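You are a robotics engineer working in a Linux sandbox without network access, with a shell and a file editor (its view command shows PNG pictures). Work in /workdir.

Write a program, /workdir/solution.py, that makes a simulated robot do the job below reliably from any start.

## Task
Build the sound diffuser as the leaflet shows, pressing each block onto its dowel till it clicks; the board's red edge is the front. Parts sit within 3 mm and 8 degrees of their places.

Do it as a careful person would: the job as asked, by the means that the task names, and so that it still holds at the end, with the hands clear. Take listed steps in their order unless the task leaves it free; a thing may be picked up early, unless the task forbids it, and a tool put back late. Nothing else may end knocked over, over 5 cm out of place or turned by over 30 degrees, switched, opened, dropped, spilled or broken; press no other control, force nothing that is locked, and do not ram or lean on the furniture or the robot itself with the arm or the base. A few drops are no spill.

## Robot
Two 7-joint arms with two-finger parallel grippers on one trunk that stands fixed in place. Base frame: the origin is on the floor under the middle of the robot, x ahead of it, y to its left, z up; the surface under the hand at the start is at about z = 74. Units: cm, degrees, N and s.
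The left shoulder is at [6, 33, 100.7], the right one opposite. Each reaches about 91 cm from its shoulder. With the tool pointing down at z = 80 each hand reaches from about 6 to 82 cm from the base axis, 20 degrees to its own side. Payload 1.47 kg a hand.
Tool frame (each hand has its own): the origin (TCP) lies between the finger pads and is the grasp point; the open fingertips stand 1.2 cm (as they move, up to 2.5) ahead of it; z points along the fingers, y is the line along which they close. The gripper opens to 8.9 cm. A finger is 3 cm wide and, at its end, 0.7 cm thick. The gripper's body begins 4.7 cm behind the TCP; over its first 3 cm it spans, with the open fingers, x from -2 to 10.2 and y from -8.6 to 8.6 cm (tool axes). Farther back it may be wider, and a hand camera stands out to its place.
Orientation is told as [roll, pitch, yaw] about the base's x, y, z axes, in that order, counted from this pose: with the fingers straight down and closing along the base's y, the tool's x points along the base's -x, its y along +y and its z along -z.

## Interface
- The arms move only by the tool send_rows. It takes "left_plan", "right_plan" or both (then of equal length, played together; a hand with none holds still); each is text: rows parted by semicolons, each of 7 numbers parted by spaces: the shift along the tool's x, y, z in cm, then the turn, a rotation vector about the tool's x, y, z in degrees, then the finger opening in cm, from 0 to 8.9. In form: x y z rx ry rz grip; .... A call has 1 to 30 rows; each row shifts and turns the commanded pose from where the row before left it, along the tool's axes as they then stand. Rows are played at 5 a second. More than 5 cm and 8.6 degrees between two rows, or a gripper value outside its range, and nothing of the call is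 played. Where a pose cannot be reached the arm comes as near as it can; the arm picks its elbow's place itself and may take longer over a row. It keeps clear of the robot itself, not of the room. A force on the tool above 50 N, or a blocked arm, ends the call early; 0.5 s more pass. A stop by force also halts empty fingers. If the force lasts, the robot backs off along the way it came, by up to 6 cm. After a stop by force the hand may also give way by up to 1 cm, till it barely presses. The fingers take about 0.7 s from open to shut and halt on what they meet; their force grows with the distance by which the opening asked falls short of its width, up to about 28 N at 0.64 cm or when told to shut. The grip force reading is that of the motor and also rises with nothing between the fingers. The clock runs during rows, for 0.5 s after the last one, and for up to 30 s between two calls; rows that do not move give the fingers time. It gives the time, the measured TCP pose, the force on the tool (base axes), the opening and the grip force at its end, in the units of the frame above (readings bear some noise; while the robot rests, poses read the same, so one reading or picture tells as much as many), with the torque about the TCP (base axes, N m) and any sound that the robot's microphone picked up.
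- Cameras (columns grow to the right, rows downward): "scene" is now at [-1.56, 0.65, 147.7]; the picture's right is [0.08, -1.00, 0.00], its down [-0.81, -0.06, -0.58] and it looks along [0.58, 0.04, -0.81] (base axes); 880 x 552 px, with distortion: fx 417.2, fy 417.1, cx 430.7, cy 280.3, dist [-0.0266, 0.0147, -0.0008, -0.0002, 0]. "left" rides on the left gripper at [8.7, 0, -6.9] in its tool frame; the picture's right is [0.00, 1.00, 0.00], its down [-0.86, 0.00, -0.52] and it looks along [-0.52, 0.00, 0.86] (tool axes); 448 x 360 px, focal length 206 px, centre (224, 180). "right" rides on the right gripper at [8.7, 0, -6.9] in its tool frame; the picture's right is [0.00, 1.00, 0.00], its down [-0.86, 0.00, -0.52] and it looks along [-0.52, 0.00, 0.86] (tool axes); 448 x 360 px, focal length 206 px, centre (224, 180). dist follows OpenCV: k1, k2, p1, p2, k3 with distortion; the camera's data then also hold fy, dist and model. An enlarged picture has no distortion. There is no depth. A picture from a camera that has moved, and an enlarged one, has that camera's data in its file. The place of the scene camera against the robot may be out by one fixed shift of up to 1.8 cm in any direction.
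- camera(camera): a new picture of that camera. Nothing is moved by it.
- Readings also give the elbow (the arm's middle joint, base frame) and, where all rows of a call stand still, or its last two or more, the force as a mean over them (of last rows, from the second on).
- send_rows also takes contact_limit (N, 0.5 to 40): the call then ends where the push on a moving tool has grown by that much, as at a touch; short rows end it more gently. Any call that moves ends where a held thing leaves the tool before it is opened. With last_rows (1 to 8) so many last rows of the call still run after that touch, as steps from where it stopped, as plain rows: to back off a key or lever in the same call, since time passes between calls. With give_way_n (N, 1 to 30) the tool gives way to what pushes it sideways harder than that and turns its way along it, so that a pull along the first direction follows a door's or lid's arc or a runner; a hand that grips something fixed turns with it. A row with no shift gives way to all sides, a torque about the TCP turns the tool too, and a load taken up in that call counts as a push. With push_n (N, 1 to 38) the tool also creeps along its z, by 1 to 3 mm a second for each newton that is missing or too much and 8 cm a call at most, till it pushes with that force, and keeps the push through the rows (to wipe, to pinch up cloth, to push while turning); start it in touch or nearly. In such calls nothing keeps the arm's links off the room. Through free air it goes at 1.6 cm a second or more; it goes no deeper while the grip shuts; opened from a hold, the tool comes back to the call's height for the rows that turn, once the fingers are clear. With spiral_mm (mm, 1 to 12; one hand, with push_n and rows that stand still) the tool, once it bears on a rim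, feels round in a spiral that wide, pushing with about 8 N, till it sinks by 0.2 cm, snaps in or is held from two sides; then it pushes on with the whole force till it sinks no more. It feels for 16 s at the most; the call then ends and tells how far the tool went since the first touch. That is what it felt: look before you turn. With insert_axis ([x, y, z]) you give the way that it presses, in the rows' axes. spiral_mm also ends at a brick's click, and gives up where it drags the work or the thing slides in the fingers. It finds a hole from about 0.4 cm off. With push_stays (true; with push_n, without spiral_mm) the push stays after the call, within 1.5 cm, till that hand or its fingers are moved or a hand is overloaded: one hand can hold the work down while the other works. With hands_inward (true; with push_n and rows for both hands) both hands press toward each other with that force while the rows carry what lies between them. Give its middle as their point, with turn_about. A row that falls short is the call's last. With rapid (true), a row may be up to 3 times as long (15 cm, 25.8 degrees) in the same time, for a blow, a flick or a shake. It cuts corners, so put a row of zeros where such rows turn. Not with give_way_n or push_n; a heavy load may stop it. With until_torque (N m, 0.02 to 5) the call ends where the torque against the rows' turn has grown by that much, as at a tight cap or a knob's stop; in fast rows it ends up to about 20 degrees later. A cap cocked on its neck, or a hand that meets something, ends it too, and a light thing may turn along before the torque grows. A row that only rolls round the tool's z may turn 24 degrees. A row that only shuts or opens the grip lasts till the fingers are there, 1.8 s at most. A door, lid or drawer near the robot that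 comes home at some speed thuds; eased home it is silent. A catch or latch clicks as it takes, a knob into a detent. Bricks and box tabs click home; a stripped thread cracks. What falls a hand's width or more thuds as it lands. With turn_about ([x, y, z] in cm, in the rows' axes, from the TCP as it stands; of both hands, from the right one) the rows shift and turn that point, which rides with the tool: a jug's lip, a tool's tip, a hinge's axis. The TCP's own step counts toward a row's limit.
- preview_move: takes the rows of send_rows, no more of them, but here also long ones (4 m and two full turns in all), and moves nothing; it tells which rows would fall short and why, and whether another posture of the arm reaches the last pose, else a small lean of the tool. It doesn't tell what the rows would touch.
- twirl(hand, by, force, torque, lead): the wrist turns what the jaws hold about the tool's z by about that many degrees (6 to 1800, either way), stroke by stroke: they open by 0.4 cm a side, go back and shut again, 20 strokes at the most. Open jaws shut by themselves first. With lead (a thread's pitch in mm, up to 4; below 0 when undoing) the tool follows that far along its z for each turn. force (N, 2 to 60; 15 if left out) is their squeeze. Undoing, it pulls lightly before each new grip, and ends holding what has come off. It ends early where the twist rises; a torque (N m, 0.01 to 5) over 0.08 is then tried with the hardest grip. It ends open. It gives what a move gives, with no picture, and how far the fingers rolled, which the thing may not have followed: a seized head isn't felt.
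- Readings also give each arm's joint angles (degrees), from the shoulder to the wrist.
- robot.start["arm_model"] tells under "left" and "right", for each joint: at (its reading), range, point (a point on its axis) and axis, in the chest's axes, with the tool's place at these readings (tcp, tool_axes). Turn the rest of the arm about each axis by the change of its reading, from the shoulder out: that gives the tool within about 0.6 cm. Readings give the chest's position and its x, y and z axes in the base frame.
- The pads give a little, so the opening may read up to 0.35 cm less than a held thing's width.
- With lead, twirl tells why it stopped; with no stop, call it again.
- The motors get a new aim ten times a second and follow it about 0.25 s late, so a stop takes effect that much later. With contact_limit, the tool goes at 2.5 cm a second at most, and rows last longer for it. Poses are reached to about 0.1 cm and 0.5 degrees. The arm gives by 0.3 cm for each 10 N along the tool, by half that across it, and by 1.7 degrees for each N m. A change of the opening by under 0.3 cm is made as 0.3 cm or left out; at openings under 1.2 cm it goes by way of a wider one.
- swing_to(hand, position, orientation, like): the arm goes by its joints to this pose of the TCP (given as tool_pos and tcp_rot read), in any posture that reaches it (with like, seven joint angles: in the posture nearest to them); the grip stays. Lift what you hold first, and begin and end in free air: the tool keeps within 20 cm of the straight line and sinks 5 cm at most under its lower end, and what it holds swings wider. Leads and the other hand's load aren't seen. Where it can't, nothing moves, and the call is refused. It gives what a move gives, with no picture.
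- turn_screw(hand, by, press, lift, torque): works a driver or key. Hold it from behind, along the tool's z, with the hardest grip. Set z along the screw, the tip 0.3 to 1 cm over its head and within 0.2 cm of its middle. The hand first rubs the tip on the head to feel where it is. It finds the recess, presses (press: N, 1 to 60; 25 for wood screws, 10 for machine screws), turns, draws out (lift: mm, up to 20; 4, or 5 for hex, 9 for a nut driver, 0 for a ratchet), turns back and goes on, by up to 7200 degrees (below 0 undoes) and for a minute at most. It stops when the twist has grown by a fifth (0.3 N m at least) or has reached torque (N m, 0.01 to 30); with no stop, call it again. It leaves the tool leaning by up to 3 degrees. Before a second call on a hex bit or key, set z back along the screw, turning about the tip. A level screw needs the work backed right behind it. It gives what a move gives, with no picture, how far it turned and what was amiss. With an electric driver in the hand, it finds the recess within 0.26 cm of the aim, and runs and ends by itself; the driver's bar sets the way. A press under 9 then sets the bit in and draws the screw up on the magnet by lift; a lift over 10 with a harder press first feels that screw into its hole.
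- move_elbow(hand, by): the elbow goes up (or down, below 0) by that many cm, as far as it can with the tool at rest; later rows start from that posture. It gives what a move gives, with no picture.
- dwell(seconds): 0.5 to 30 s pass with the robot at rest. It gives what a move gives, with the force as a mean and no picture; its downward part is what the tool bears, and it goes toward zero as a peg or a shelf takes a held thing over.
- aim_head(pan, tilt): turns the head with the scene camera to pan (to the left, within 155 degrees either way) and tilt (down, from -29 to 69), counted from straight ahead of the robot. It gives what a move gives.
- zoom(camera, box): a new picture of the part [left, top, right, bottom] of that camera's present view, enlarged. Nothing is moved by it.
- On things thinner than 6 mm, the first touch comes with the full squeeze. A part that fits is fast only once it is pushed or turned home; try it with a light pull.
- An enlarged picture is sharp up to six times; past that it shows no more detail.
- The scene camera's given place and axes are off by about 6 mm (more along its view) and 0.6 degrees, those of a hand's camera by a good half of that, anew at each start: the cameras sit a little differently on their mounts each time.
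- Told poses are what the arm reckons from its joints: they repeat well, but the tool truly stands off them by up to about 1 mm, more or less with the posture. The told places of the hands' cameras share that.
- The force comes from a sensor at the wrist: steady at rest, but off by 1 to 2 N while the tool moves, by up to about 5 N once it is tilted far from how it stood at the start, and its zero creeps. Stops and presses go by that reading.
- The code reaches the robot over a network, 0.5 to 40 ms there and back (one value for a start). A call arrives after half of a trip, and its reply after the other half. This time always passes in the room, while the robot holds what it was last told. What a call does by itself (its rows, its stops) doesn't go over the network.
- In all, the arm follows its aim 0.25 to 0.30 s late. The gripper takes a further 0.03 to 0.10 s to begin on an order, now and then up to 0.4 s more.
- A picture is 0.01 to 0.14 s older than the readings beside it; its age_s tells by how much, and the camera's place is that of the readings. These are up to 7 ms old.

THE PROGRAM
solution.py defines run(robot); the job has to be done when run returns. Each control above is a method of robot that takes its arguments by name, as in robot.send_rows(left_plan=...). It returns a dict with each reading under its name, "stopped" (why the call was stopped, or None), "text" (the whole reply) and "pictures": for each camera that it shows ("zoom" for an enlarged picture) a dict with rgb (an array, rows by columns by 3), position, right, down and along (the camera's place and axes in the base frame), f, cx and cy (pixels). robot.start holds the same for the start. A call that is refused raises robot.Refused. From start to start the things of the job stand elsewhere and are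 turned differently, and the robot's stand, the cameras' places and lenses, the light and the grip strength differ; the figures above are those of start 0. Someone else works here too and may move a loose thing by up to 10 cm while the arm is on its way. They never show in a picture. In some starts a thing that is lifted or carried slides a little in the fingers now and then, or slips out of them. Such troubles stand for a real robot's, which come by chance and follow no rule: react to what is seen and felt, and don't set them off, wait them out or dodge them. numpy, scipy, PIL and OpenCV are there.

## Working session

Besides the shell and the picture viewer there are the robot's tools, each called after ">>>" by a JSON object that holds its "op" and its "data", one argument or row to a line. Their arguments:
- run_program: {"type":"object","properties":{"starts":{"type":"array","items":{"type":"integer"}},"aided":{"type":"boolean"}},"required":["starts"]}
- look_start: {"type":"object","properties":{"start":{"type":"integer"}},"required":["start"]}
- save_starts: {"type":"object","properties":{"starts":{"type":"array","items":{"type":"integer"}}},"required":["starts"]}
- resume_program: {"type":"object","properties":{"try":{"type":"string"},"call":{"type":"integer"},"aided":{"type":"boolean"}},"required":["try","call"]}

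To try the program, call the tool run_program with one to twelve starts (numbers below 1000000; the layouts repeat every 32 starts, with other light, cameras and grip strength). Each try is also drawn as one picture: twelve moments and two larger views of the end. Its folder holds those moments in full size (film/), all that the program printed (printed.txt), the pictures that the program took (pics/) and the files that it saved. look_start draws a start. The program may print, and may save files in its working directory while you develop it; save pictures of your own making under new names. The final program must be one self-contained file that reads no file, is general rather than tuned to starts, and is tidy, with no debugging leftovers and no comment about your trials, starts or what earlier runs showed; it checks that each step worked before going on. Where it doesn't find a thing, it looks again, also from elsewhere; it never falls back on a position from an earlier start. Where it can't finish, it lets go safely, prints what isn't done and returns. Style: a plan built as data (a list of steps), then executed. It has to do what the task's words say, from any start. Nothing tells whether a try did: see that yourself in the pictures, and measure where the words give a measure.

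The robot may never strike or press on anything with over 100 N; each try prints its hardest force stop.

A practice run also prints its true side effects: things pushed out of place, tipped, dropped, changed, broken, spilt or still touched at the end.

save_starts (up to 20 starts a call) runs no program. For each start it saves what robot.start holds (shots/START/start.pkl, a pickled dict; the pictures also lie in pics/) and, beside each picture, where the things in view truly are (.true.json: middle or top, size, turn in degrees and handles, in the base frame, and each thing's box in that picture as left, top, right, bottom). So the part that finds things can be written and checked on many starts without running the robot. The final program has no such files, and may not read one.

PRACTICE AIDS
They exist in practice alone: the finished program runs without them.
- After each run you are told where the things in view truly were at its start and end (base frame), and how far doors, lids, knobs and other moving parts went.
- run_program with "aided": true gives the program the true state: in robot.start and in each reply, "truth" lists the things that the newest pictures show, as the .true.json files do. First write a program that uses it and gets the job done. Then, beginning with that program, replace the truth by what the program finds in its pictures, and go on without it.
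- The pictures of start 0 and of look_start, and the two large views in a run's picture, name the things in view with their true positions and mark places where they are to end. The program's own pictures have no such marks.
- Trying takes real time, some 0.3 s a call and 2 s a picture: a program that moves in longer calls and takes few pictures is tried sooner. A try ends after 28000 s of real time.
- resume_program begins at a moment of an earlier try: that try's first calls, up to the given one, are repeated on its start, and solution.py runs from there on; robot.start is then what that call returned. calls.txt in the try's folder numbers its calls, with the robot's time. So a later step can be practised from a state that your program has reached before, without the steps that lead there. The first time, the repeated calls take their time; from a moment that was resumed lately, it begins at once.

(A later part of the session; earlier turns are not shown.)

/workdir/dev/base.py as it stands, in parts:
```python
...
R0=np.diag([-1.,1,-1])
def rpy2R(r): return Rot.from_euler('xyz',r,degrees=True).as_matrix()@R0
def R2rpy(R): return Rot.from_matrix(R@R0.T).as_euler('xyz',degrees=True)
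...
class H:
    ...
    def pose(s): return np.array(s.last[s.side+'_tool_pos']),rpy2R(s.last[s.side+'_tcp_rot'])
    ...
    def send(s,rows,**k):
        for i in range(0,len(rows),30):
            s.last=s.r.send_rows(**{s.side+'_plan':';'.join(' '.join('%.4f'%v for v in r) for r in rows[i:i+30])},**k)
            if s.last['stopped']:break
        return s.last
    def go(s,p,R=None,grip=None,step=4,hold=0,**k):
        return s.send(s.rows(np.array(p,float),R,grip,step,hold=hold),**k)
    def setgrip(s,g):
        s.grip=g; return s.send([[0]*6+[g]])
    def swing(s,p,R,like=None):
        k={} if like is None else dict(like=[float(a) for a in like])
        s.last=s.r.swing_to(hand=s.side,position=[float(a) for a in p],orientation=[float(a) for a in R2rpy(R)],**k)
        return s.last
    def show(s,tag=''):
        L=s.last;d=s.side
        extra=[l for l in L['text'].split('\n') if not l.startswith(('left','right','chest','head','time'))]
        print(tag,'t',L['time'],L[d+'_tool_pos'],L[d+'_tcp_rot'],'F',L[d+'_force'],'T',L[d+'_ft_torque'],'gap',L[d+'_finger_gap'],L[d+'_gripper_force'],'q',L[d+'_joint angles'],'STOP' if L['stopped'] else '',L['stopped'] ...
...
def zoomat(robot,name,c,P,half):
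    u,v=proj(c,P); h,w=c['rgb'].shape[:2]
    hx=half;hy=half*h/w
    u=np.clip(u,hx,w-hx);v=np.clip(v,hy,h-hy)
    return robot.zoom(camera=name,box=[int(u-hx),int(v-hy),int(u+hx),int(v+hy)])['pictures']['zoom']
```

View /workdir/v/g.png

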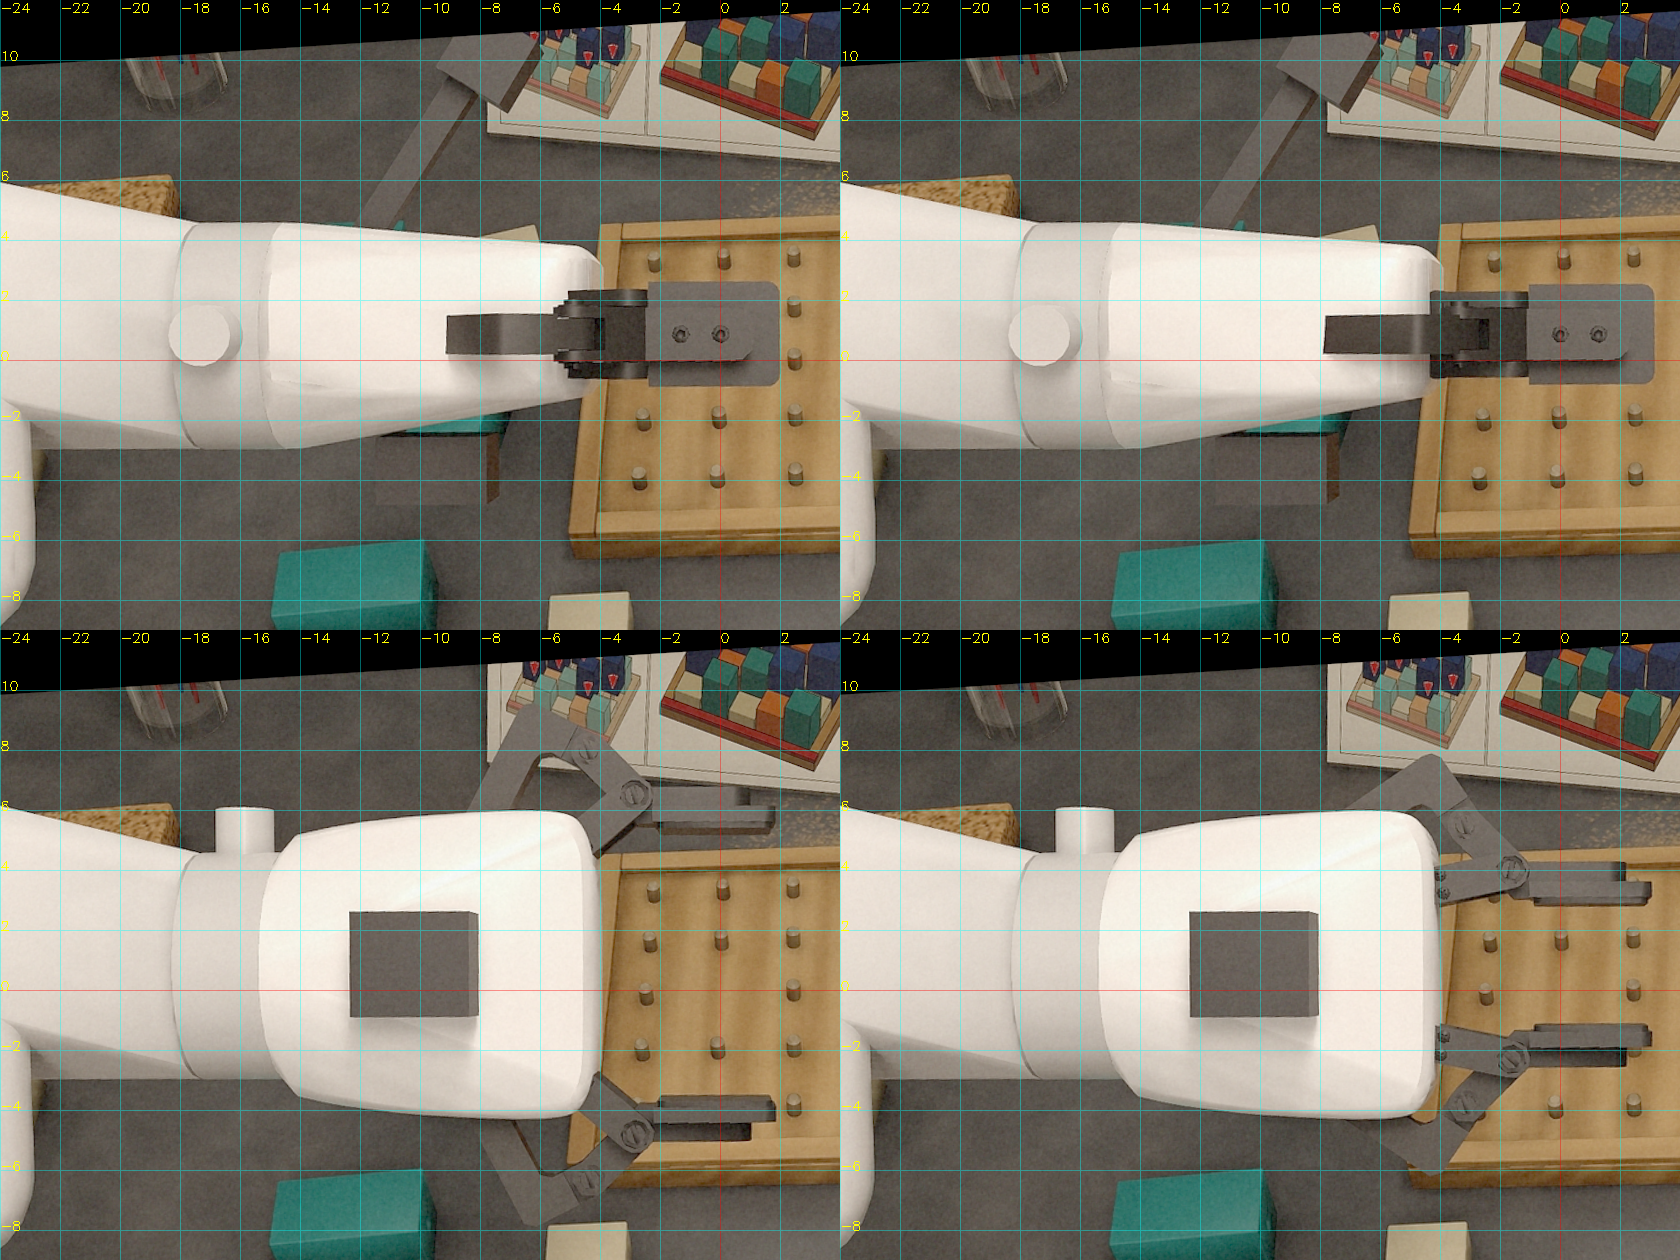

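```bash
cd /workdir; cat > dev/kin0.py <<'E'
def skew(a):
    return np.array([[0,-a[2],a[1]],[a[2],0,-a[0]],[-a[1],a[0],0]])
class Kin:
    def __init__(s,start,side):
        m=start['arm_model'][side]
        C=np.array(start['chest axes']).T; o=np.array(start['chest position'])
        s.at=np.array(m['at']);s.lo,s.hi=np.array(m['range']).T
        s.pt=np.array(m['point'])@C.T+o
        s.ax=np.array(m['axis'])@C.T; s.ax/=np.linalg.norm(s.ax,axis=1)[:,None]
        s.p=C@np.array(m['tcp'])+o; s.R=C@np.array(m['tool_axes']).T
        s.K=[skew(a) for a in s.ax]; s.sg=1 if side=='right' else -1
    def fk(s,q):
        q=np.radians(np.atleast_2d(q)-s.at);n=len(q)
        R=np.tile(np.eye(3),(n,1,1));t=np.zeros((n,3));P=[];A=[]
        for i in range(7):
            P.append(R@s.pt[i]+t);A.append(R@s.ax[i])
            K=s.K[i];R=R@(np.eye(3)+np.sin(q[:,i,None,None])*K+(1-np.cos(q[:,i,None,None]))*(K@K))
            t=P[-1]-R@s.pt[i]
        return R@s.p+t,R@s.R,np.stack(P,1),np.stack(A,1)
    def ik(s,p,R,q=None,iters=40):
        p=np.atleast_2d(p);R=R.reshape(-1,3,3);n=len(p)
        if q is None:
            d=p-15*R[:,:,2]-s.pt[0];az=np.degrees(np.arctan2(d[:,1],d[:,0]))
            q=np.tile([0,10,0,100,0,60,0.],(n,1));q[:,0]=az*s.sg
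            for _ in range(2):
                _,Rc,_,A=s.fk(q)
                M=np.einsum('nji,njk->nik',Rc,R)
                q[:,6]+=np.degrees(np.arctan2(M[:,1,0]-M[:,0,1],M[:,0,0]+M[:,1,1]))*np.einsum('ni,ni->n',A[:,6],Rc[:,:,2])
        q=np.array(np.atleast_2d(q),float)
        for it in range(iters):
            pc,Rc,P,A=s.fk(q)
            e=np.hstack([p-pc,25*Rot.from_matrix(R@Rc.transpose(0,2,1)).as_rotvec()])
            J=np.concatenate([np.cross(A,pc[:,None]-P),25*A],2).transpose(0,2,1)
            g=np.zeros((n,7))
            if it<iters-8: g[:,2]=-.3*np.radians(q[:,2])
            r=e-np.einsum('nij,nj->ni',J,g)
            dq=np.degrees(g+np.einsum('nji,nj->ni',J,np.linalg.solve(J@J.transpose(0,2,1)+4*np.eye(6),r[...,None])[...,0]))
            dq*=np.minimum(1,25/np.abs(dq).max(1).clip(1e-9))[:,None]
            q+=dq; q[:,6]=(q[:,6]+180)%360-180
            q[:,3]=q[:,3].clip(28,178)
        return q,np.linalg.norm(e,axis=1)
E
cat > dev/t1.py <<'E'
from base import *
exec(open('dev/kin0.py').read())
np.set_printoptions(precision=2,suppress=True,linewidth=150)
S=pickle.load(open('shots/0/start.pkl','rb'))
k=Kin(S,'left')
for q in ([42.9, -29.3, -42.8, 114.3, -19.3, 88.1, -175.4],[70.2, -39.0, -53.7, 153.3, 80.2, 47.8, -84.2],[28.1, -22.5, -18.7, 153.1, 91.6, 71.9, 4.1],[0,0,0,180,0,0,0],[0,0,0,90,0,0,0]):
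    p,R,P,A=k.fk(q);print(p,R2rpy(R[0]))
print(P,A)
for r in (20,30,40,50,60,70,72,74):
    q,e=k.ik(np.array([6+r,33,78]),rpy2R([0,0,180]));print(r,q,e)
for t in (15,30,45):
  for r in (40,60,75,78,81,84,87):
    q,e=k.ik(np.array([6+r,33,78]),rpy2R([0,t,180]));print(t,r,q,e)
t=time.time();k.ik(np.tile([50,20,80.],(1000,1)),np.tile(R0,(1000,1,1)));print(time.time()-t)
c=S['pictures']['scene']
for uv in ([228,385],[185,428],[790,110],[879,260]):
    d=c['along']+c['right']*(uv[0]-c['cx'])/c['f']+c['down']*(uv[1]-c['cy'])/c['f'];print(c['position']-d*c['position'][2]/d[2])
E
python3 dev/t1.py
```

```text
[[ 42.54  42.24 109.7 ]] [-0.14 -0.08  0.02]
[[ 37.98   6.05 106.02]] [ 84.48  43.54 179.74]
[[ 37.95   6.02 106.01]] [  84.28  -46.3  -172.07]
[[26.57 33.03 71.09]] [   0.     -0.   -179.96]
[[ 70.16  33.05 145.35]] [  73.94   89.99 -106.03]
[[[  5.99  33.01 100.71]
  [  5.99  33.01 100.71]
  [  5.99  33.01 130.01]
  [ 11.24  33.02 130.01]
  [ 45.49  33.03 137.75]
  [ 45.49  33.03 137.75]
  [ 55.18  33.04 145.35]]] [[[ 0.  0. -1.]
  [-0.  1.  0.]
  [-0.  0. -1.]
  [-0.  1. -0.]
  [-1. -0.  0.]
  [-0.  1.  0.]
  [-1. -0.  0.]]]
20 [[  0.07 -34.8    0.01 178.     0.    32.06   0.04]] [5.35]
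30 [[  0.06  -8.32   0.   163.38   0.    24.93   0.02]] [0.]
40 [[  0.05   7.86   0.   143.5    0.    28.64   0.02]] [0.]
50 [[  0.05  22.36   0.   121.59   0.    36.04   0.01]] [0.]
60 [[ 0.05 38.05  0.   95.29  0.   46.66  0.01]] [0.]
70 [[ 0.04 60.9   0.   54.49  0.01 64.6   0.  ]] [0.]
72 [[ 0.04 70.88  0.   36.21  0.01 72.9   0.  ]] [0.]
74 [[ 0.03 80.63  0.06 28.   -0.05 80.48  0.01]] [9.79]
15 40 [[  0.05   4.41  -0.   155.95  -0.05   4.63   0.06]] [0.]
15 60 [[  0.05  31.56   0.   112.23  -0.01  21.21   0.02]] [0.]
15 75 [[ 0.04 59.78  0.   61.3   0.   43.91  0.01]] [0.]
15 78 [[ 0.04 72.22  0.   38.35  0.   54.42  0.01]] [0.]
15 81 [[ 0.03 84.97  0.07 28.   -0.07 64.71  0.01]] [14.47]
15 84 [[ 0.03 85.87  0.1  28.   -0.1  69.46  0.01]] [29.23]
15 87 [[ 0.04 92.42  0.12 28.   -0.11 75.96 -0.01]] [34.74]
30 40 [[  0.08   9.08   0.   164.9    0.06 -23.98  -0.02]] [0.]
30 60 [[  0.06  30.69  -0.02 124.03  -0.02  -4.71   0.03]] [0.]
30 75 [[ 0.04 52.51 -0.   82.61 -0.01 14.88  0.02]] [0.]
30 78 [[ 0.04 58.73  0.   70.85 -0.01 20.41  0.02]] [0.]
30 81 [[ 0.04 66.96  0.   55.37 -0.01 27.67  0.01]] [0.]
30 84 [[ 0.04 83.85  0.03 28.   -0.03 41.94  0.02]] [4.51]
30 87 [[ 0.02 82.24  0.07 28.   -0.08 45.08  0.02]] [27.96]
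45 40 [[  0.08  24.53   0.   167.79   0.04 -57.33   0.  ]] [0.]
45 60 [[  0.06  35.75  -0.   130.22   0.03 -30.97  -0.01]] [0.]
45 75 [[  0.06  53.11  -0.02  92.79   0.01 -10.91   0.01]] [0.]
45 78 [[ 0.05 57.94 -0.02 83.04 -0.01 -5.98  0.02]] [0.]
45 81 [[ 0.05 63.73 -0.01 71.56 -0.02 -0.29  0.03]] [0.]
45 84 [[ 0.04 71.41 -0.   56.61 -0.02  6.98  0.03]] [0.]
45 87 [[ 0.04 87.93  0.02 28.   -0.03 21.6   0.02]] [3.]
0.17941951751708984
[50.89 79.66  0.  ]
[34.57 88.98  0.  ]
[ 249.23 -202.13    0.  ]
[ 130.46 -192.21    0.  ]
```

```bash
cd /workdir; cat > dev/e2.py <<'E'
def run(robot):
    L=H(robot,'left');Rr=H(robot,'right')
    out={}
    for h,sg in ((L,1),(Rr,-1)):
        k=Kin(robot.start,h.side)
        p=np.array([32,51*sg,111.]);R=rpy2R([0,0,180+35*sg])
        q,e=k.ik(p,R);h.swing(p,R,q[0])
    t=time.time()
    c=robot.camera(camera='scene');out['truth']=c.get('truth');c=c['pictures']['scene'];out['scene']=c
    out['zl']=zoomat(robot,'scene',c,[54,31,75],190)
    out['zr']=zoomat(robot,'scene',c,[54,-31,75],190)
    b=[t for t in out['truth'] if 'board' in t['name']][0]
    out['zb']=zoomat(robot,'scene',c,b['centre'],90)
    out['zf']=zoomat(robot,'scene',c,[88,0,86],170)
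    print(time.time()-t)
    pickle.dump(out,open('survey.pkl','wb'))
E
cat dev/base.py dev/kin0.py dev/e2.py > solution.py
```

```text
(no output)
```

>>> {"op": "run_program", "data": {
  "starts": [0,1,2,3,4,5,6,7,8,9,10,11],
  "aided": true
}}

```text
start 0: the program ran to its end; ended at 8 s after 7 calls; force stops 0; side effects: none; picture: runs/005_start0/film.png
truly, at the start (base frame, cm): diffuser board middle [64.3, 8.2, 75.5], turned 2.0 degrees; cream diffuser block middle [39.1, 7.4, 75.2], turned 126.0 degrees; cream diffuser block middle [69.0, 61.1, 75.2], turned 162.0 degrees; cream diffuser block middle [73.2, 23.8, 75.2], turned -162.0 degrees; cream diffuser block middle [46.3, 15.8, 75.2], turned 94.0 degrees; cream diffuser block middle [57.0, 50.7, 75.2], turned 5.0 degrees; orange diffuser block middle [37.7, -0.2, 76.0], turned 106.0 degrees; orange diffuser block middle [60.0, -9.0, 76.0], turned 151.0 degrees; orange diffuser block middle [53.3, -39.2, 76.0], turned 5.0 degrees; orange diffuser block middle [77.2, -32.4, 76.0], turned 105.0 degrees; teal diffuser block middle [72.5, 33.8, 76.0], turned -89.0 degrees; teal diffuser block middle [60.8, 24.5, 76.0], turned -6.0 degrees; teal diffuser block middle [37.8, 30.4, 76.0], turned 10.0 degrees; teal diffuser block middle [68.0, 45.9, 76.0], turned 176.0 degrees; teal diffuser block middle [48.1, 28.0, 76.0], turned 97.0 degrees; blue diffuser block middle [59.1, -30.7, 76.0], turned -147.0 degrees
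truly, at the end (base frame, cm): diffuser board middle [64.3, 8.2, 75.5], turned 2.0 degrees; cream diffuser block middle [39.1, 7.4, 75.2], turned 126.0 degrees; cream diffuser block middle [69.0, 61.1, 75.2], turned 162.0 degrees; cream diffuser block middle [73.2, 23.8, 75.2], turned -162.0 degrees; cream diffuser block middle [46.3, 15.8, 75.2], turned 94.0 degrees; cream diffuser block middle [57.0, 50.7, 75.2], turned 5.0 degrees; orange diffuser block middle [37.7, -0.2, 76.0], turned 106.0 degrees; orange diffuser block middle [60.0, -9.0, 76.0], turned 151.0 degrees; orange diffuser block middle [53.3, -39.2, 76.0], turned 5.0 degrees; orange diffuser block middle [77.2, -32.4, 76.0], turned 105.0 degrees; teal diffuser block middle [72.5, 33.8, 76.0], turned -89.0 degrees; teal diffuser block middle [60.8, 24.5, 76.0], turned -6.0 degrees; teal diffuser block middle [37.8, 30.4, 76.0], turned 10.0 degrees; teal diffuser block middle [68.0, 45.9, 76.0], turned 176.0 degrees; teal diffuser block middle [48.1, 28.0, 76.0], turned 97.0 degrees; blue diffuser block middle [59.1, -30.7, 76.0], turned -147.0 degrees
3.309239387512207

start 1: the program ran to its end; ended at 7 s after 7 calls; force stops 0; side effects: none; picture: runs/005_start1/film.png
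truly, at the start (base frame, cm): diffuser board middle [48.0, -3.6, 75.5], turned -175.0 degrees; cream diffuser block middle [44.0, 14.6, 75.2], turned -26.0 degrees; cream diffuser block middle [41.7, 43.9, 75.2], turned -93.0 degrees; cream diffuser block middle [53.0, 16.1, 75.2], turned -139.0 degrees; cream diffuser block middle [38.5, 28.9, 75.2], turned -59.0 degrees; cream diffuser block middle [60.6, 36.5, 75.2], turned 89.0 degrees; orange diffuser block middle [57.8, -26.4, 76.5], turned -101.0 degrees; orange diffuser block middle [38.8, -41.2, 76.0], turned 98.0 degrees; orange diffuser block middle [64.5, -15.7, 76.0], turned -82.0 degrees; orange diffuser block middle [53.6, -49.8, 76.0], turned 142.0 degrees; teal diffuser block middle [45.3, -20.4, 76.0], turned -87.0 degrees; teal diffuser block middle [29.6, 20.1, 76.0], turned 3.0 degrees; teal diffuser block middle [66.6, 5.3, 76.0], turned 168.0 degrees; teal diffuser block middle [63.0, 25.1, 76.0], turned 176.0 degrees; teal diffuser block middle [48.3, 35.1, 76.0], turned -85.0 degrees; blue diffuser block middle [52.9, -61.0, 76.0], turned 90.0 degrees
truly, at the end (base frame, cm): diffuser board middle [48.0, -3.6, 75.5], turned -175.0 degrees; cream diffuser block middle [44.0, 14.6, 75.2], turned -26.0 degrees; cream diffuser block middle [41.7, 43.9, 75.2], turned -93.0 degrees; cream diffuser block middle [53.0, 16.1, 75.2], turned -139.0 degrees; cream diffuser block middle [38.5, 28.9, 75.2], turned -59.0 degrees; cream diffuser block middle [60.6, 36.5, 75.2], turned 89.0 degrees; orange diffuser block middle [57.8, -26.4, 76.5], turned -101.0 degrees; orange diffuser block middle [38.8, -41.2, 76.0], turned 98.0 degrees; orange diffuser block middle [64.5, -15.7, 76.0], turned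 -82.0 degrees; orange diffuser block middle [53.6, -49.8, 76.0], turned 142.0 degrees; teal diffuser block middle [45.3, -20.4, 76.0], turned -87.0 degrees; teal diffuser block middle [29.6, 20.1, 76.0], turned 3.0 degrees; teal diffuser block middle [66.6, 5.3, 76.0], turned 168.0 degrees; teal diffuser block middle [63.0, 25.1, 76.0], turned 176.0 degrees; teal diffuser block middle [48.3, 35.1, 76.0], turned -85.0 degrees; blue diffuser block middle [52.9, -61.0, 76.0], turned 90.0 degrees
3.5824265480041504

start 2: the program ran to its end; ended at 8 s after 7 calls; force stops 0; side effects: none; picture: runs/005_start2/film.png
truly, at the start (base frame, cm): diffuser board middle [67.5, 0.0, 75.5], turned -90.0 degrees; cream diffuser block middle [71.3, 16.2, 75.2], turned 61.0 degrees; cream diffuser block middle [59.7, 16.8, 75.2], turned -53.0 degrees; cream diffuser block middle [52.6, 49.0, 75.2], turned 45.0 degrees; cream diffuser block middle [46.4, 39.2, 75.2], turned 168.0 degrees; cream diffuser block middle [73.8, 24.2, 75.2], turned -84.0 degrees; orange diffuser block middle [68.0, -39.8, 76.0], turned -178.0 degrees; orange diffuser block middle [51.9, -40.5, 76.0], turned 46.0 degrees; orange diffuser block middle [77.5, -38.1, 76.0], turned -160.0 degrees; orange diffuser block middle [51.4, -30.6, 76.0], turned -89.0 degrees; teal diffuser block middle [64.8, 36.0, 76.0], turned -115.0 degrees; teal diffuser block middle [82.8, 26.4, 76.0], turned -92.0 degrees; teal diffuser block middle [50.0, 26.3, 76.0], turned 9.0 degrees; teal diffuser block middle [45.9, 11.7, 76.0], turned -166.0 degrees; teal diffuser block middle [71.8, 49.7, 76.0], turned 136.0 degrees; blue diffuser block middle [75.9, -27.9, 76.0], turned -148.0 degrees
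truly, at the end (base frame, cm): diffuser board middle [67.5, 0.0, 75.5], turned -90.0 degrees; cream diffuser block middle [71.3, 16.2, 75.2], turned 61.0 degrees; cream diffuser block middle [59.7, 16.8, 75.2], turned -53.0 degrees; cream diffuser block middle [52.6, 49.0, 75.2], turned 45.0 degrees; cream diffuser block middle [46.4, 39.2, 75.2], turned 168.0 degrees; cream diffuser block middle [73.8, 24.2, 75.2], turned -84.0 degrees; orange diffuser block middle [68.0, -39.8, 76.0], turned -178.0 degrees; orange diffuser block middle [51.9, -40.5, 76.0], turned 46.0 degrees; orange diffuser block middle [77.5, -38.1, 76.0], turned -160.0 degrees; orange diffuser block middle [51.4, -30.6, 76.0], turned -89.0 degrees; teal diffuser block middle [64.8, 36.0, 76.0], turned -115.0 degrees; teal diffuser block middle [82.8, 26.4, 76.0], turned -92.0 degrees; teal diffuser block middle [50.0, 26.3, 76.0], turned 9.0 degrees; teal diffuser block middle [45.9, 11.7, 76.0], turned -166.0 degrees; teal diffuser block middle [71.8, 49.7, 76.0], turned 136.0 degrees; blue diffuser block middle [75.9, -27.9, 76.0], turned -148.0 degrees
3.365424156188965

start 3: the program ran to its end; ended at 8 s after 7 calls; force stops 0; side effects: none; picture: runs/005_start3/film.png
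truly, at the start (base frame, cm): diffuser board middle [67.5, 5.0, 75.5], turned -90.0 degrees; cream diffuser block middle [56.4, 55.4, 75.2], turned 97.0 degrees; cream diffuser block middle [67.9, 24.8, 75.2], turned -90.0 degrees; cream diffuser block middle [64.4, 55.7, 75.2], turned 105.0 degrees; cream diffuser block middle [47.2, 45.8, 75.2], turned -71.0 degrees; cream diffuser block middle [45.3, 24.0, 75.2], turned -66.0 degrees; orange diffuser block middle [56.8, -19.5, 76.0], turned 145.0 degrees; orange diffuser block middle [51.7, -42.3, 76.0], turned -149.0 degrees; orange diffuser block middle [82.0, -22.3, 76.0], turned -119.0 degrees; orange diffuser block middle [62.7, -40.5, 76.0], turned -157.0 degrees; teal diffuser block middle [75.1, 28.3, 76.0], turned 58.0 degrees; teal diffuser block middle [53.9, 6.1, 76.0], turned 97.0 degrees; teal diffuser block middle [50.5, 14.7, 76.0], turned -173.0 degrees; teal diffuser block middle [69.6, 38.5, 76.0], turned -84.0 degrees; teal diffuser block middle [60.5, 46.0, 76.0], turned -82.0 degrees; blue diffuser block middle [67.4, -27.0, 76.0], turned 52.0 degrees
truly, at the end (base frame, cm): diffuser board middle [67.5, 5.0, 75.5], turned -90.0 degrees; cream diffuser block middle [56.4, 55.4, 75.2], turned 97.0 degrees; cream diffuser block middle [67.9, 24.8, 75.2], turned -90.0 degrees; cream diffuser block middle [64.4, 55.7, 75.2], turned 105.0 degrees; cream diffuser block middle [47.2, 45.8, 75.2], turned -71.0 degrees; cream diffuser block middle [45.3, 24.0, 75.2], turned -66.0 degrees; orange diffuser block middle [56.8, -19.5, 76.0], turned 145.0 degrees; orange diffuser block middle [51.7, -42.3, 76.0], turned -149.0 degrees; orange diffuser block middle [82.0, -22.3, 76.0], turned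 -119.0 degrees; orange diffuser block middle [62.7, -40.5, 76.0], turned -157.0 degrees; teal diffuser block middle [75.1, 28.3, 76.0], turned 58.0 degrees; teal diffuser block middle [53.9, 6.1, 76.0], turned 97.0 degrees; teal diffuser block middle [50.5, 14.7, 76.0], turned -173.0 degrees; teal diffuser block middle [69.6, 38.5, 76.0], turned -84.0 degrees; teal diffuser block middle [60.5, 46.0, 76.0], turned -82.0 degrees; blue diffuser block middle [67.4, -27.0, 76.0], turned 52.0 degrees
3.43674898147583

start 4: the program ran to its end; ended at 7 s after 7 calls; force stops 0; side effects: none; picture: runs/005_start4/film.png
truly, at the start (base frame, cm): diffuser board middle [63.3, -8.2, 75.5], turned -85.0 degrees; cream diffuser block middle [34.9, 12.3, 75.2], turned -137.0 degrees; cream diffuser block middle [55.5, 34.7, 75.2], turned 81.0 degrees; cream diffuser block middle [47.8, 34.6, 75.2], turned -166.0 degrees; cream diffuser block middle [45.7, 8.5, 75.2], turned 84.0 degrees; cream diffuser block middle [54.1, 12.3, 75.2], turned 119.0 degrees; orange diffuser block middle [58.4, -26.2, 76.0], turned -164.0 degrees; orange diffuser block middle [43.7, -25.1, 76.0], turned -115.0 degrees; orange diffuser block middle [45.3, -38.3, 76.0], turned 79.0 degrees; orange diffuser block middle [51.4, -47.1, 76.0], turned 35.0 degrees; teal diffuser block middle [58.6, 23.2, 76.0], turned 60.0 degrees; teal diffuser block middle [68.1, 14.9, 76.0], turned -145.0 degrees; teal diffuser block middle [35.9, 22.2, 76.0], turned 19.0 degrees; teal diffuser block middle [69.8, 27.7, 76.0], turned -28.0 degrees; teal diffuser block middle [63.8, 46.7, 76.0], turned -134.0 degrees; blue diffuser block middle [62.8, -48.5, 76.0], turned -109.0 degrees
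truly, at the end (base frame, cm): diffuser board middle [63.3, -8.2, 75.5], turned -85.0 degrees; cream diffuser block middle [34.9, 12.3, 75.2], turned -137.0 degrees; cream diffuser block middle [55.5, 34.7, 75.2], turned 81.0 degrees; cream diffuser block middle [47.8, 34.6, 75.2], turned -166.0 degrees; cream diffuser block middle [45.7, 8.5, 75.2], turned 84.0 degrees; cream diffuser block middle [54.1, 12.3, 75.2], turned 119.0 degrees; orange diffuser block middle [58.4, -26.2, 76.0], turned -164.0 degrees; orange diffuser block middle [43.7, -25.1, 76.0], turned -115.0 degrees; orange diffuser block middle [45.3, -38.3, 76.0], turned 79.0 degrees; orange diffuser block middle [51.4, -47.1, 76.0], turned 35.0 degrees; teal diffuser block middle [58.6, 23.2, 76.0], turned 60.0 degrees; teal diffuser block middle [68.1, 14.9, 76.0], turned -145.0 degrees; teal diffuser block middle [35.9, 22.2, 76.0], turned 19.0 degrees; teal diffuser block middle [69.8, 27.7, 76.0], turned -28.0 degrees; teal diffuser block middle [63.8, 46.7, 76.0], turned -134.0 degrees; blue diffuser block middle [62.8, -48.5, 76.0], turned -109.0 degrees
3.1797068119049072

start 5: the program ran to its end; ended at 7 s after 7 calls; force stops 0; side effects: none; picture: runs/005_start5/film.png
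truly, at the start (base frame, cm): diffuser board middle [62.5, 1.4, 75.5], turned -63.0 degrees; cream diffuser block middle [37.6, 39.4, 75.2], turned 13.0 degrees; cream diffuser block middle [49.6, 54.6, 75.2], turned -15.0 degrees; cream diffuser block middle [58.2, 35.6, 75.2], turned 62.0 degrees; cream diffuser block middle [76.9, 34.0, 75.2], turned -147.0 degrees; cream diffuser block middle [60.2, 43.3, 75.2], turned 101.0 degrees; orange diffuser block middle [38.5, -12.7, 76.0], turned 115.0 degrees; orange diffuser block middle [72.5, -34.6, 76.0], turned 84.0 degrees; orange diffuser block middle [54.9, -36.8, 76.0], turned 48.0 degrees; orange diffuser block middle [63.2, -46.0, 76.0], turned -53.0 degrees; teal diffuser block middle [31.9, 30.9, 76.0], turned 163.0 degrees; teal diffuser block middle [56.6, 22.4, 76.0], turned -126.0 degrees; teal diffuser block middle [35.9, 14.2, 76.0], turned 147.0 degrees; teal diffuser block middle [70.7, 26.6, 76.0], turned 171.0 degrees; teal diffuser block middle [61.0, 52.5, 76.0], turned 164.0 degrees; blue diffuser block middle [41.8, -23.4, 76.0], turned -132.0 degrees
truly, at the end (base frame, cm): diffuser board middle [62.5, 1.4, 75.5], turned -63.0 degrees; cream diffuser block middle [37.6, 39.4, 75.2], turned 13.0 degrees; cream diffuser block middle [49.6, 54.6, 75.2], turned -15.0 degrees; cream diffuser block middle [58.2, 35.6, 75.2], turned 62.0 degrees; cream diffuser block middle [76.9, 34.0, 75.2], turned -147.0 degrees; cream diffuser block middle [60.2, 43.3, 75.2], turned 101.0 degrees; orange diffuser block middle [38.5, -12.7, 76.0], turned 115.0 degrees; orange diffuser block middle [72.5, -34.6, 76.0], turned 84.0 degrees; orange diffuser block middle [54.9, -36.8, 76.0], turned 48.0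 degrees; orange diffuser block middle [63.2, -46.0, 76.0], turned -53.0 degrees; teal diffuser block middle [31.9, 30.9, 76.0], turned 163.0 degrees; teal diffuser block middle [56.6, 22.4, 76.0], turned -126.0 degrees; teal diffuser block middle [35.9, 14.2, 76.0], turned 147.0 degrees; teal diffuser block middle [70.7, 26.6, 76.0], turned 171.0 degrees; teal diffuser block middle [61.0, 52.5, 76.0], turned 164.0 degrees; blue diffuser block middle [41.8, -23.4, 76.0], turned -132.0 degrees
3.5856921672821045

start 6: the program ran to its end; ended at 7 s after 7 calls; force stops 0; side effects: none; picture: runs/005_start6/film.png
truly, at the start (base frame, cm): diffuser board middle [70.9, -7.4, 75.5], turned -173.0 degrees; cream diffuser block middle [51.7, 25.7, 75.2], turned 14.0 degrees; cream diffuser block middle [59.7, 22.9, 75.2], turned 99.0 degrees; cream diffuser block middle [68.8, 36.8, 75.2], turned 71.0 degrees; cream diffuser block middle [50.5, 5.1, 75.2], turned 87.0 degrees; cream diffuser block middle [69.5, 8.2, 75.2], turned 48.0 degrees; orange diffuser block middle [56.9, -52.5, 76.0], turned -139.0 degrees; orange diffuser block middle [75.5, -24.9, 76.0], turned 68.0 degrees; orange diffuser block middle [52.1, -4.4, 76.0], turned 152.0 degrees; orange diffuser block middle [64.5, -40.7, 76.0], turned 54.0 degrees; teal diffuser block middle [49.4, -18.8, 76.0], turned -61.0 degrees; teal diffuser block middle [48.8, 13.8, 76.0], turned 54.0 degrees; teal diffuser block middle [68.9, 27.5, 76.0], turned -145.0 degrees; teal diffuser block middle [60.5, 14.6, 76.0], turned 157.0 degrees; teal diffuser block middle [81.2, 14.8, 76.0], turned 144.0 degrees; blue diffuser block middle [78.4, -45.9, 76.0], turned -175.0 degrees
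truly, at the end (base frame, cm): diffuser board middle [70.9, -7.4, 75.5], turned -173.0 degrees; cream diffuser block middle [51.7, 25.7, 75.2], turned 14.0 degrees; cream diffuser block middle [59.7, 22.9, 75.2], turned 99.0 degrees; cream diffuser block middle [68.8, 36.8, 75.2], turned 71.0 degrees; cream diffuser block middle [50.5, 5.1, 75.2], turned 87.0 degrees; cream diffuser block middle [69.5, 8.2, 75.2], turned 48.0 degrees; orange diffuser block middle [56.9, -52.5, 76.0], turned -139.0 degrees; orange diffuser block middle [75.5, -24.9, 76.0], turned 68.0 degrees; orange diffuser block middle [52.1, -4.4, 76.0], turned 152.0 degrees; orange diffuser block middle [64.5, -40.7, 76.0], turned 54.0 degrees; teal diffuser block middle [49.4, -18.8, 76.0], turned -61.0 degrees; teal diffuser block middle [48.8, 13.8, 76.0], turned 54.0 degrees; teal diffuser block middle [68.9, 27.5, 76.0], turned -145.0 degrees; teal diffuser block middle [60.5, 14.6, 76.0], turned 157.0 degrees; teal diffuser block middle [81.2, 14.8, 76.0], turned 144.0 degrees; blue diffuser block middle [78.4, -45.9, 76.0], turned -175.0 degrees
3.31249737739563

start 7: the program ran to its end; ended at 8 s after 7 calls; force stops 0; side effects: none; picture: runs/005_start7/film.png
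truly, at the start (base frame, cm): diffuser board middle [61.6, -11.9, 75.5], turned -106.0 degrees; cream diffuser block middle [61.9, 31.8, 75.2], turned -90.0 degrees; cream diffuser block middle [35.1, 26.0, 75.2], turned 42.0 degrees; cream diffuser block middle [73.7, 15.3, 75.2], turned -8.0 degrees; cream diffuser block middle [44.6, 29.2, 75.2], turned 76.0 degrees; cream diffuser block middle [55.2, 8.0, 75.2], turned -3.0 degrees; orange diffuser block middle [41.6, -50.5, 76.0], turned 114.0 degrees; orange diffuser block middle [44.1, -4.8, 76.0], turned -179.0 degrees; orange diffuser block middle [44.4, -39.1, 76.0], turned -165.0 degrees; orange diffuser block middle [63.6, -46.5, 76.0], turned -32.0 degrees; teal diffuser block middle [46.1, 14.2, 76.0], turned -178.0 degrees; teal diffuser block middle [65.2, 6.5, 76.0], turned 22.0 degrees; teal diffuser block middle [59.5, 17.9, 76.0], turned 45.0 degrees; teal diffuser block middle [63.6, 43.9, 76.0], turned 83.0 degrees; teal diffuser block middle [38.1, 37.0, 76.0], turned -8.0 degrees; blue diffuser block middle [53.3, -41.1, 76.0], turned 79.0 degrees
truly, at the end (base frame, cm): diffuser board middle [61.6, -11.9, 75.5], turned -106.0 degrees; cream diffuser block middle [61.9, 31.8, 75.2], turned -90.0 degrees; cream diffuser block middle [35.1, 26.0, 75.2], turned 42.0 degrees; cream diffuser block middle [73.7, 15.3, 75.2], turned -8.0 degrees; cream diffuser block middle [44.6, 29.2, 75.2], turned 76.0 degrees; cream diffuser block middle [55.2, 8.0, 75.2], turned -3.0 degrees; orange diffuser block middle [41.6, -50.5, 76.0], turned 114.0 degrees; orange diffuser block middle [44.1, -4.8, 76.0], turned -179.0 degrees; orange diffuser block middle [44.4, -39.1, 76.0], turned -165.0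 degrees; orange diffuser block middle [63.6, -46.5, 76.0], turned -32.0 degrees; teal diffuser block middle [46.1, 14.2, 76.0], turned -178.0 degrees; teal diffuser block middle [65.2, 6.5, 76.0], turned 22.0 degrees; teal diffuser block middle [59.5, 17.9, 76.0], turned 45.0 degrees; teal diffuser block middle [63.6, 43.9, 76.0], turned 83.0 degrees; teal diffuser block middle [38.1, 37.0, 76.0], turned -8.0 degrees; blue diffuser block middle [53.3, -41.1, 76.0], turned 79.0 degrees
3.3806815147399902

start 8: the program ran to its end; ended at 7 s after 7 calls; force stops 0; side effects: none; picture: runs/005_start8/film.png
truly, at the start (base frame, cm): diffuser board middle [45.2, -2.4, 75.5], turned -76.0 degrees; cream diffuser block middle [71.2, 22.1, 75.2], turned -111.0 degrees; cream diffuser block middle [65.8, 29.5, 75.2], turned -79.0 degrees; cream diffuser block middle [40.6, 32.7, 75.2], turned -161.0 degrees; cream diffuser block middle [58.7, 27.9, 75.2], turned 29.0 degrees; cream diffuser block middle [59.5, 19.0, 75.2], turned 116.0 degrees; orange diffuser block middle [71.0, -15.2, 76.0], turned 147.0 degrees; orange diffuser block middle [62.9, -10.9, 76.0], turned -84.0 degrees; orange diffuser block middle [63.3, -33.5, 76.0], turned -19.0 degrees; orange diffuser block middle [43.7, -27.3, 76.0], turned 76.0 degrees; teal diffuser block middle [63.9, 3.7, 76.0], turned -155.0 degrees; teal diffuser block middle [66.8, 59.7, 76.0], turned -76.0 degrees; teal diffuser block middle [69.2, 14.0, 76.0], turned 31.0 degrees; teal diffuser block middle [63.3, 37.7, 76.0], turned -96.0 degrees; teal diffuser block middle [49.8, 49.1, 76.0], turned 73.0 degrees; blue diffuser block middle [43.6, 18.3, 76.0], turned -71.0 degrees
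truly, at the end (base frame, cm): diffuser board middle [45.2, -2.4, 75.5], turned -76.0 degrees; cream diffuser block middle [71.2, 22.1, 75.2], turned -111.0 degrees; cream diffuser block middle [65.8, 29.5, 75.2], turned -79.0 degrees; cream diffuser block middle [40.6, 32.7, 75.2], turned -161.0 degrees; cream diffuser block middle [58.7, 27.9, 75.2], turned 29.0 degrees; cream diffuser block middle [59.5, 19.0, 75.2], turned 116.0 degrees; orange diffuser block middle [71.0, -15.2, 76.0], turned 147.0 degrees; orange diffuser block middle [62.9, -10.9, 76.0], turned -84.0 degrees; orange diffuser block middle [63.3, -33.5, 76.0], turned -19.0 degrees; orange diffuser block middle [43.7, -27.3, 76.0], turned 76.0 degrees; teal diffuser block middle [63.9, 3.7, 76.0], turned -155.0 degrees; teal diffuser block middle [66.8, 59.7, 76.0], turned -76.0 degrees; teal diffuser block middle [69.2, 14.0, 76.0], turned 31.0 degrees; teal diffuser block middle [63.3, 37.7, 76.0], turned -96.0 degrees; teal diffuser block middle [49.8, 49.1, 76.0], turned 73.0 degrees; blue diffuser block middle [43.6, 18.3, 76.0], turned -71.0 degrees
3.6159589290618896

start 9: the program ran to its end; ended at 8 s after 7 calls; force stops 0; side effects: none; picture: runs/005_start9/film.png
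truly, at the start (base frame, cm): diffuser board middle [62.5, 0.0, 75.5], turned -90.0 degrees; cream diffuser block middle [52.3, 16.1, 75.2], turned -2.0 degrees; cream diffuser block middle [44.7, 50.0, 75.2], turned 90.0 degrees; cream diffuser block middle [52.0, 31.3, 75.2], turned 99.0 degrees; cream diffuser block middle [73.2, 35.5, 75.2], turned -92.0 degrees; cream diffuser block middle [64.3, 28.6, 75.2], turned -48.0 degrees; orange diffuser block middle [43.2, -16.1, 76.0], turned 75.0 degrees; orange diffuser block middle [62.0, -26.0, 76.0], turned 69.0 degrees; orange diffuser block middle [53.0, -19.7, 76.0], turned -123.0 degrees; orange diffuser block middle [65.8, -54.0, 76.0], turned 155.0 degrees; teal diffuser block middle [70.6, 16.3, 76.0], turned 1.0 degrees; teal diffuser block middle [76.9, 26.6, 76.0], turned -133.0 degrees; teal diffuser block middle [64.9, 43.2, 76.0], turned -74.0 degrees; teal diffuser block middle [36.2, 19.2, 76.0], turned -78.0 degrees; teal diffuser block middle [63.1, 52.0, 76.0], turned -169.0 degrees; blue diffuser block middle [72.6, -29.9, 76.0], turned -118.0 degrees
truly, at the end (base frame, cm): diffuser board middle [62.5, 0.0, 75.5], turned -90.0 degrees; cream diffuser block middle [52.3, 16.1, 75.2], turned -2.0 degrees; cream diffuser block middle [44.7, 50.0, 75.2], turned 90.0 degrees; cream diffuser block middle [52.0, 31.3, 75.2], turned 99.0 degrees; cream diffuser block middle [73.2, 35.5, 75.2], turned -92.0 degrees; cream diffuser block middle [64.3, 28.6, 75.2], turned -48.0 degrees; orange diffuser block middle [43.2, -16.1, 76.0], turned 75.0 degrees; orange diffuser block middle [62.0, -26.0, 76.0], turned 69.0 degrees; orange diffuser block middle [53.0, -19.7, 76.0], turned -123.0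 degrees; orange diffuser block middle [65.8, -54.0, 76.0], turned 155.0 degrees; teal diffuser block middle [70.6, 16.3, 76.0], turned 1.0 degrees; teal diffuser block middle [76.9, 26.6, 76.0], turned -133.0 degrees; teal diffuser block middle [64.9, 43.2, 76.0], turned -74.0 degrees; teal diffuser block middle [36.2, 19.2, 76.0], turned -78.0 degrees; teal diffuser block middle [63.1, 52.0, 76.0], turned -169.0 degrees; blue diffuser block middle [72.6, -29.9, 76.0], turned -118.0 degrees
3.180713176727295

start 10: the program ran to its end; ended at 7 s after 7 calls; force stops 0; side effects: none; picture: runs/005_start10/film.png
truly, at the start (base frame, cm): diffuser board middle [62.5, -10.0, 75.5], turned 179.0 degrees; cream diffuser block middle [67.8, 7.0, 75.2], turned -128.0 degrees; cream diffuser block middle [46.7, 7.1, 75.2], turned 94.0 degrees; cream diffuser block middle [63.3, 18.7, 75.2], turned 174.0 degrees; cream diffuser block middle [53.0, 16.3, 75.2], turned -91.0 degrees; cream diffuser block middle [46.1, -0.4, 75.2], turned -127.0 degrees; orange diffuser block middle [39.8, -21.3, 76.0], turned -130.0 degrees; orange diffuser block middle [44.5, -9.1, 76.0], turned -115.0 degrees; orange diffuser block middle [67.5, -41.2, 76.0], turned -31.0 degrees; orange diffuser block middle [42.4, -44.5, 76.0], turned 120.0 degrees; teal diffuser block middle [45.0, 25.7, 76.0], turned -53.0 degrees; teal diffuser block middle [32.4, 2.3, 76.0], turned 157.0 degrees; teal diffuser block middle [47.6, 40.2, 76.0], turned -84.0 degrees; teal diffuser block middle [71.4, 16.6, 76.0], turned -85.0 degrees; teal diffuser block middle [60.2, 31.0, 76.0], turned -147.0 degrees; blue diffuser block middle [63.1, -51.8, 76.0], turned 102.0 degrees
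truly, at the end (base frame, cm): diffuser board middle [62.5, -10.0, 75.5], turned 179.0 degrees; cream diffuser block middle [67.8, 7.0, 75.2], turned -128.0 degrees; cream diffuser block middle [46.7, 7.1, 75.2], turned 94.0 degrees; cream diffuser block middle [63.3, 18.7, 75.2], turned 174.0 degrees; cream diffuser block middle [53.0, 16.3, 75.2], turned -91.0 degrees; cream diffuser block middle [46.1, -0.4, 75.2], turned -127.0 degrees; orange diffuser block middle [39.8, -21.3, 76.0], turned -130.0 degrees; orange diffuser block middle [44.5, -9.1, 76.0], turned -115.0 degrees; orange diffuser block middle [67.5, -41.2, 76.0], turned -31.0 degrees; orange diffuser block middle [42.4, -44.5, 76.0], turned 120.0 degrees; teal diffuser block middle [45.0, 25.7, 76.0], turned -53.0 degrees; teal diffuser block middle [32.4, 2.3, 76.0], turned 157.0 degrees; teal diffuser block middle [47.6, 40.2, 76.0], turned -84.0 degrees; teal diffuser block middle [71.4, 16.6, 76.0], turned -85.0 degrees; teal diffuser block middle [60.2, 31.0, 76.0], turned -147.0 degrees; blue diffuser block middle [63.1, -51.8, 76.0], turned 102.0 degrees
3.2255747318267822

start 11: the program ran to its end; ended at 8 s after 7 calls; force stops 0; side effects: none; picture: runs/005_start11/film.png
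truly, at the start (base frame, cm): diffuser board middle [71.8, 9.3, 75.5], turned -88.0 degrees; cream diffuser block middle [66.2, 51.1, 75.2], turned -42.0 degrees; cream diffuser block middle [78.8, 44.2, 75.2], turned 152.0 degrees; cream diffuser block middle [80.4, 31.6, 75.2], turned 102.0 degrees; cream diffuser block middle [68.8, 31.1, 75.2], turned -63.0 degrees; cream diffuser block middle [61.6, 28.8, 75.2], turned -104.0 degrees; orange diffuser block middle [56.0, 3.4, 76.5], turned -92.0 degrees; orange diffuser block middle [54.3, 10.8, 76.0], turned 167.0 degrees; orange diffuser block middle [64.3, -23.1, 76.0], turned 39.0 degrees; orange diffuser block middle [78.0, -27.4, 76.0], turned -29.0 degrees; teal diffuser block middle [43.5, 40.2, 76.0], turned -86.0 degrees; teal diffuser block middle [50.9, 23.8, 76.0], turned 45.0 degrees; teal diffuser block middle [57.5, 56.3, 76.0], turned -165.0 degrees; teal diffuser block middle [62.9, 42.3, 76.0], turned -130.0 degrees; teal diffuser block middle [66.3, 65.7, 76.0], turned -124.0 degrees; blue diffuser block middle [44.4, -3.7, 76.0], turned -177.0 degrees
truly, at the end (base frame, cm): diffuser board middle [71.8, 9.3, 75.5], turned -88.0 degrees; cream diffuser block middle [66.2, 51.1, 75.2], turned -42.0 degrees; cream diffuser block middle [78.8, 44.2, 75.2], turned 152.0 degrees; cream diffuser block middle [80.4, 31.6, 75.2], turned 102.0 degrees; cream diffuser block middle [68.8, 31.1, 75.2], turned -63.0 degrees; cream diffuser block middle [61.6, 28.8, 75.2], turned -104.0 degrees; orange diffuser block middle [56.0, 3.4, 76.5], turned -92.0 degrees; orange diffuser block middle [54.3, 10.8, 76.0], turned 167.0 degrees; orange diffuser block middle [64.3, -23.1, 76.0], turned 39.0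 degrees; orange diffuser block middle [78.0, -27.4, 76.0], turned -29.0 degrees; teal diffuser block middle [43.5, 40.2, 76.0], turned -86.0 degrees; teal diffuser block middle [50.9, 23.8, 76.0], turned 45.0 degrees; teal diffuser block middle [57.5, 56.3, 76.0], turned -165.0 degrees; teal diffuser block middle [62.9, 42.3, 76.0], turned -130.0 degrees; teal diffuser block middle [66.3, 65.7, 76.0], turned -124.0 degrees; blue diffuser block middle [44.4, -3.7, 76.0], turned -177.0 degrees
3.2512364387512207
```

```bash
ls /workdir/runs
```

```text
003_start0
004_start0
005_start0
005_start1
005_start10
005_start11
005_start2
005_start3
005_start4
005_start5
005_start6
005_start7
005_start8
005_start9
```

```bash
cd /workdir; cat > dev/e3.py <<'E'
CAMP=np.array([8.7,0,-6.9]);CAMA=np.array([-.517,0,.856])
def run(robot):
    L=H(robot,'left');Rr=H(robot,'right')
    out=[];K={}
    def sw(h,p,R):
        q,e=K[h.side].ik(np.array(p,float),R); assert e[0]<.5,(p,e)
        h.swing(p,R,q[0])
    def park(h):
        sg=1 if h.side=='left' else -1
        sw(h,[32,51*sg,111.],rpy2R([0,0,180+35*sg]))
    for h in (L,Rr):
        K[h.side]=Kin(robot.start,h.side);park(h)
    B=np.array([64.3,8.2,76])
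    for h in (L,Rr):
        sg=1 if h.side=='left' else -1
        for yaw,tilt,d in ((0,30,30),(-70,10,26),(70,10,26),(0,5,30),(-120*sg,0,24),(-30*sg,45,24)):
            R=rpy2R([0,tilt,180+yaw-25*sg])
            p=B-R@(CAMP+CAMA*d)
            try: sw(h,p,R)
            except Exception as e:
                print('skip',e);continue
            c=robot.camera(camera=h.side)['pictures'][h.side]
            z=zoomat(robot,h.side,c,B,130)
            out.append((h.side,h.pose(),c,z))
        park(h)
    pickle.dump(out,open('cal.pkl','wb'))
    # cream block
    R=rpy2R([0,0,184]);p=np.array([46.3,15.8,76.5+2.4-1.1])
    sw(L,p+[0,0,12],R);L.setgrip(6);L.go(p,R,step=2.5);L.show('at')
    L.setgrip(0);L.show('shut')
    L.go(p+[0,0,6],R);L.show('up')
    robot.zoom(camera='left',box=[112,180,336,360])
    a=np.radians(2);u=np.array([np.cos(a),np.sin(a),0]);v=np.array([-u[1],u[0],0])
    T=np.array([64.3,8.2,0])-4.1*u+2.05*v
    R=rpy2R([0,0,182])
    L.go(T+[0,0,82.5],R);L.go(T+[0,0,82.5],R);L.show('over')
    robot.zoom(camera='left',box=[112,140,336,320])
    for z in np.arange(81.2,78.2,-.2):
        L.go(T+[0,0,z],R,hold=2) if z>81.1 else L.send([[0,0,.2,0,0,0,0],[0]*7,[0]*7])
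        L.show('%.1f'%z)
        if L.last['stopped'] or L.last['left_force'][2]>35:break
    robot.zoom(camera='left',box=[112,140,336,320])
    L.setgrip(5);L.show('open')
    L.go(L.pose()[0]+[0,0,6]);robot.zoom(camera='left',box=[112,140,336,320])
E
cat dev/base.py dev/kin0.py dev/e3.py > solution.py
```

```text
(no output)
```

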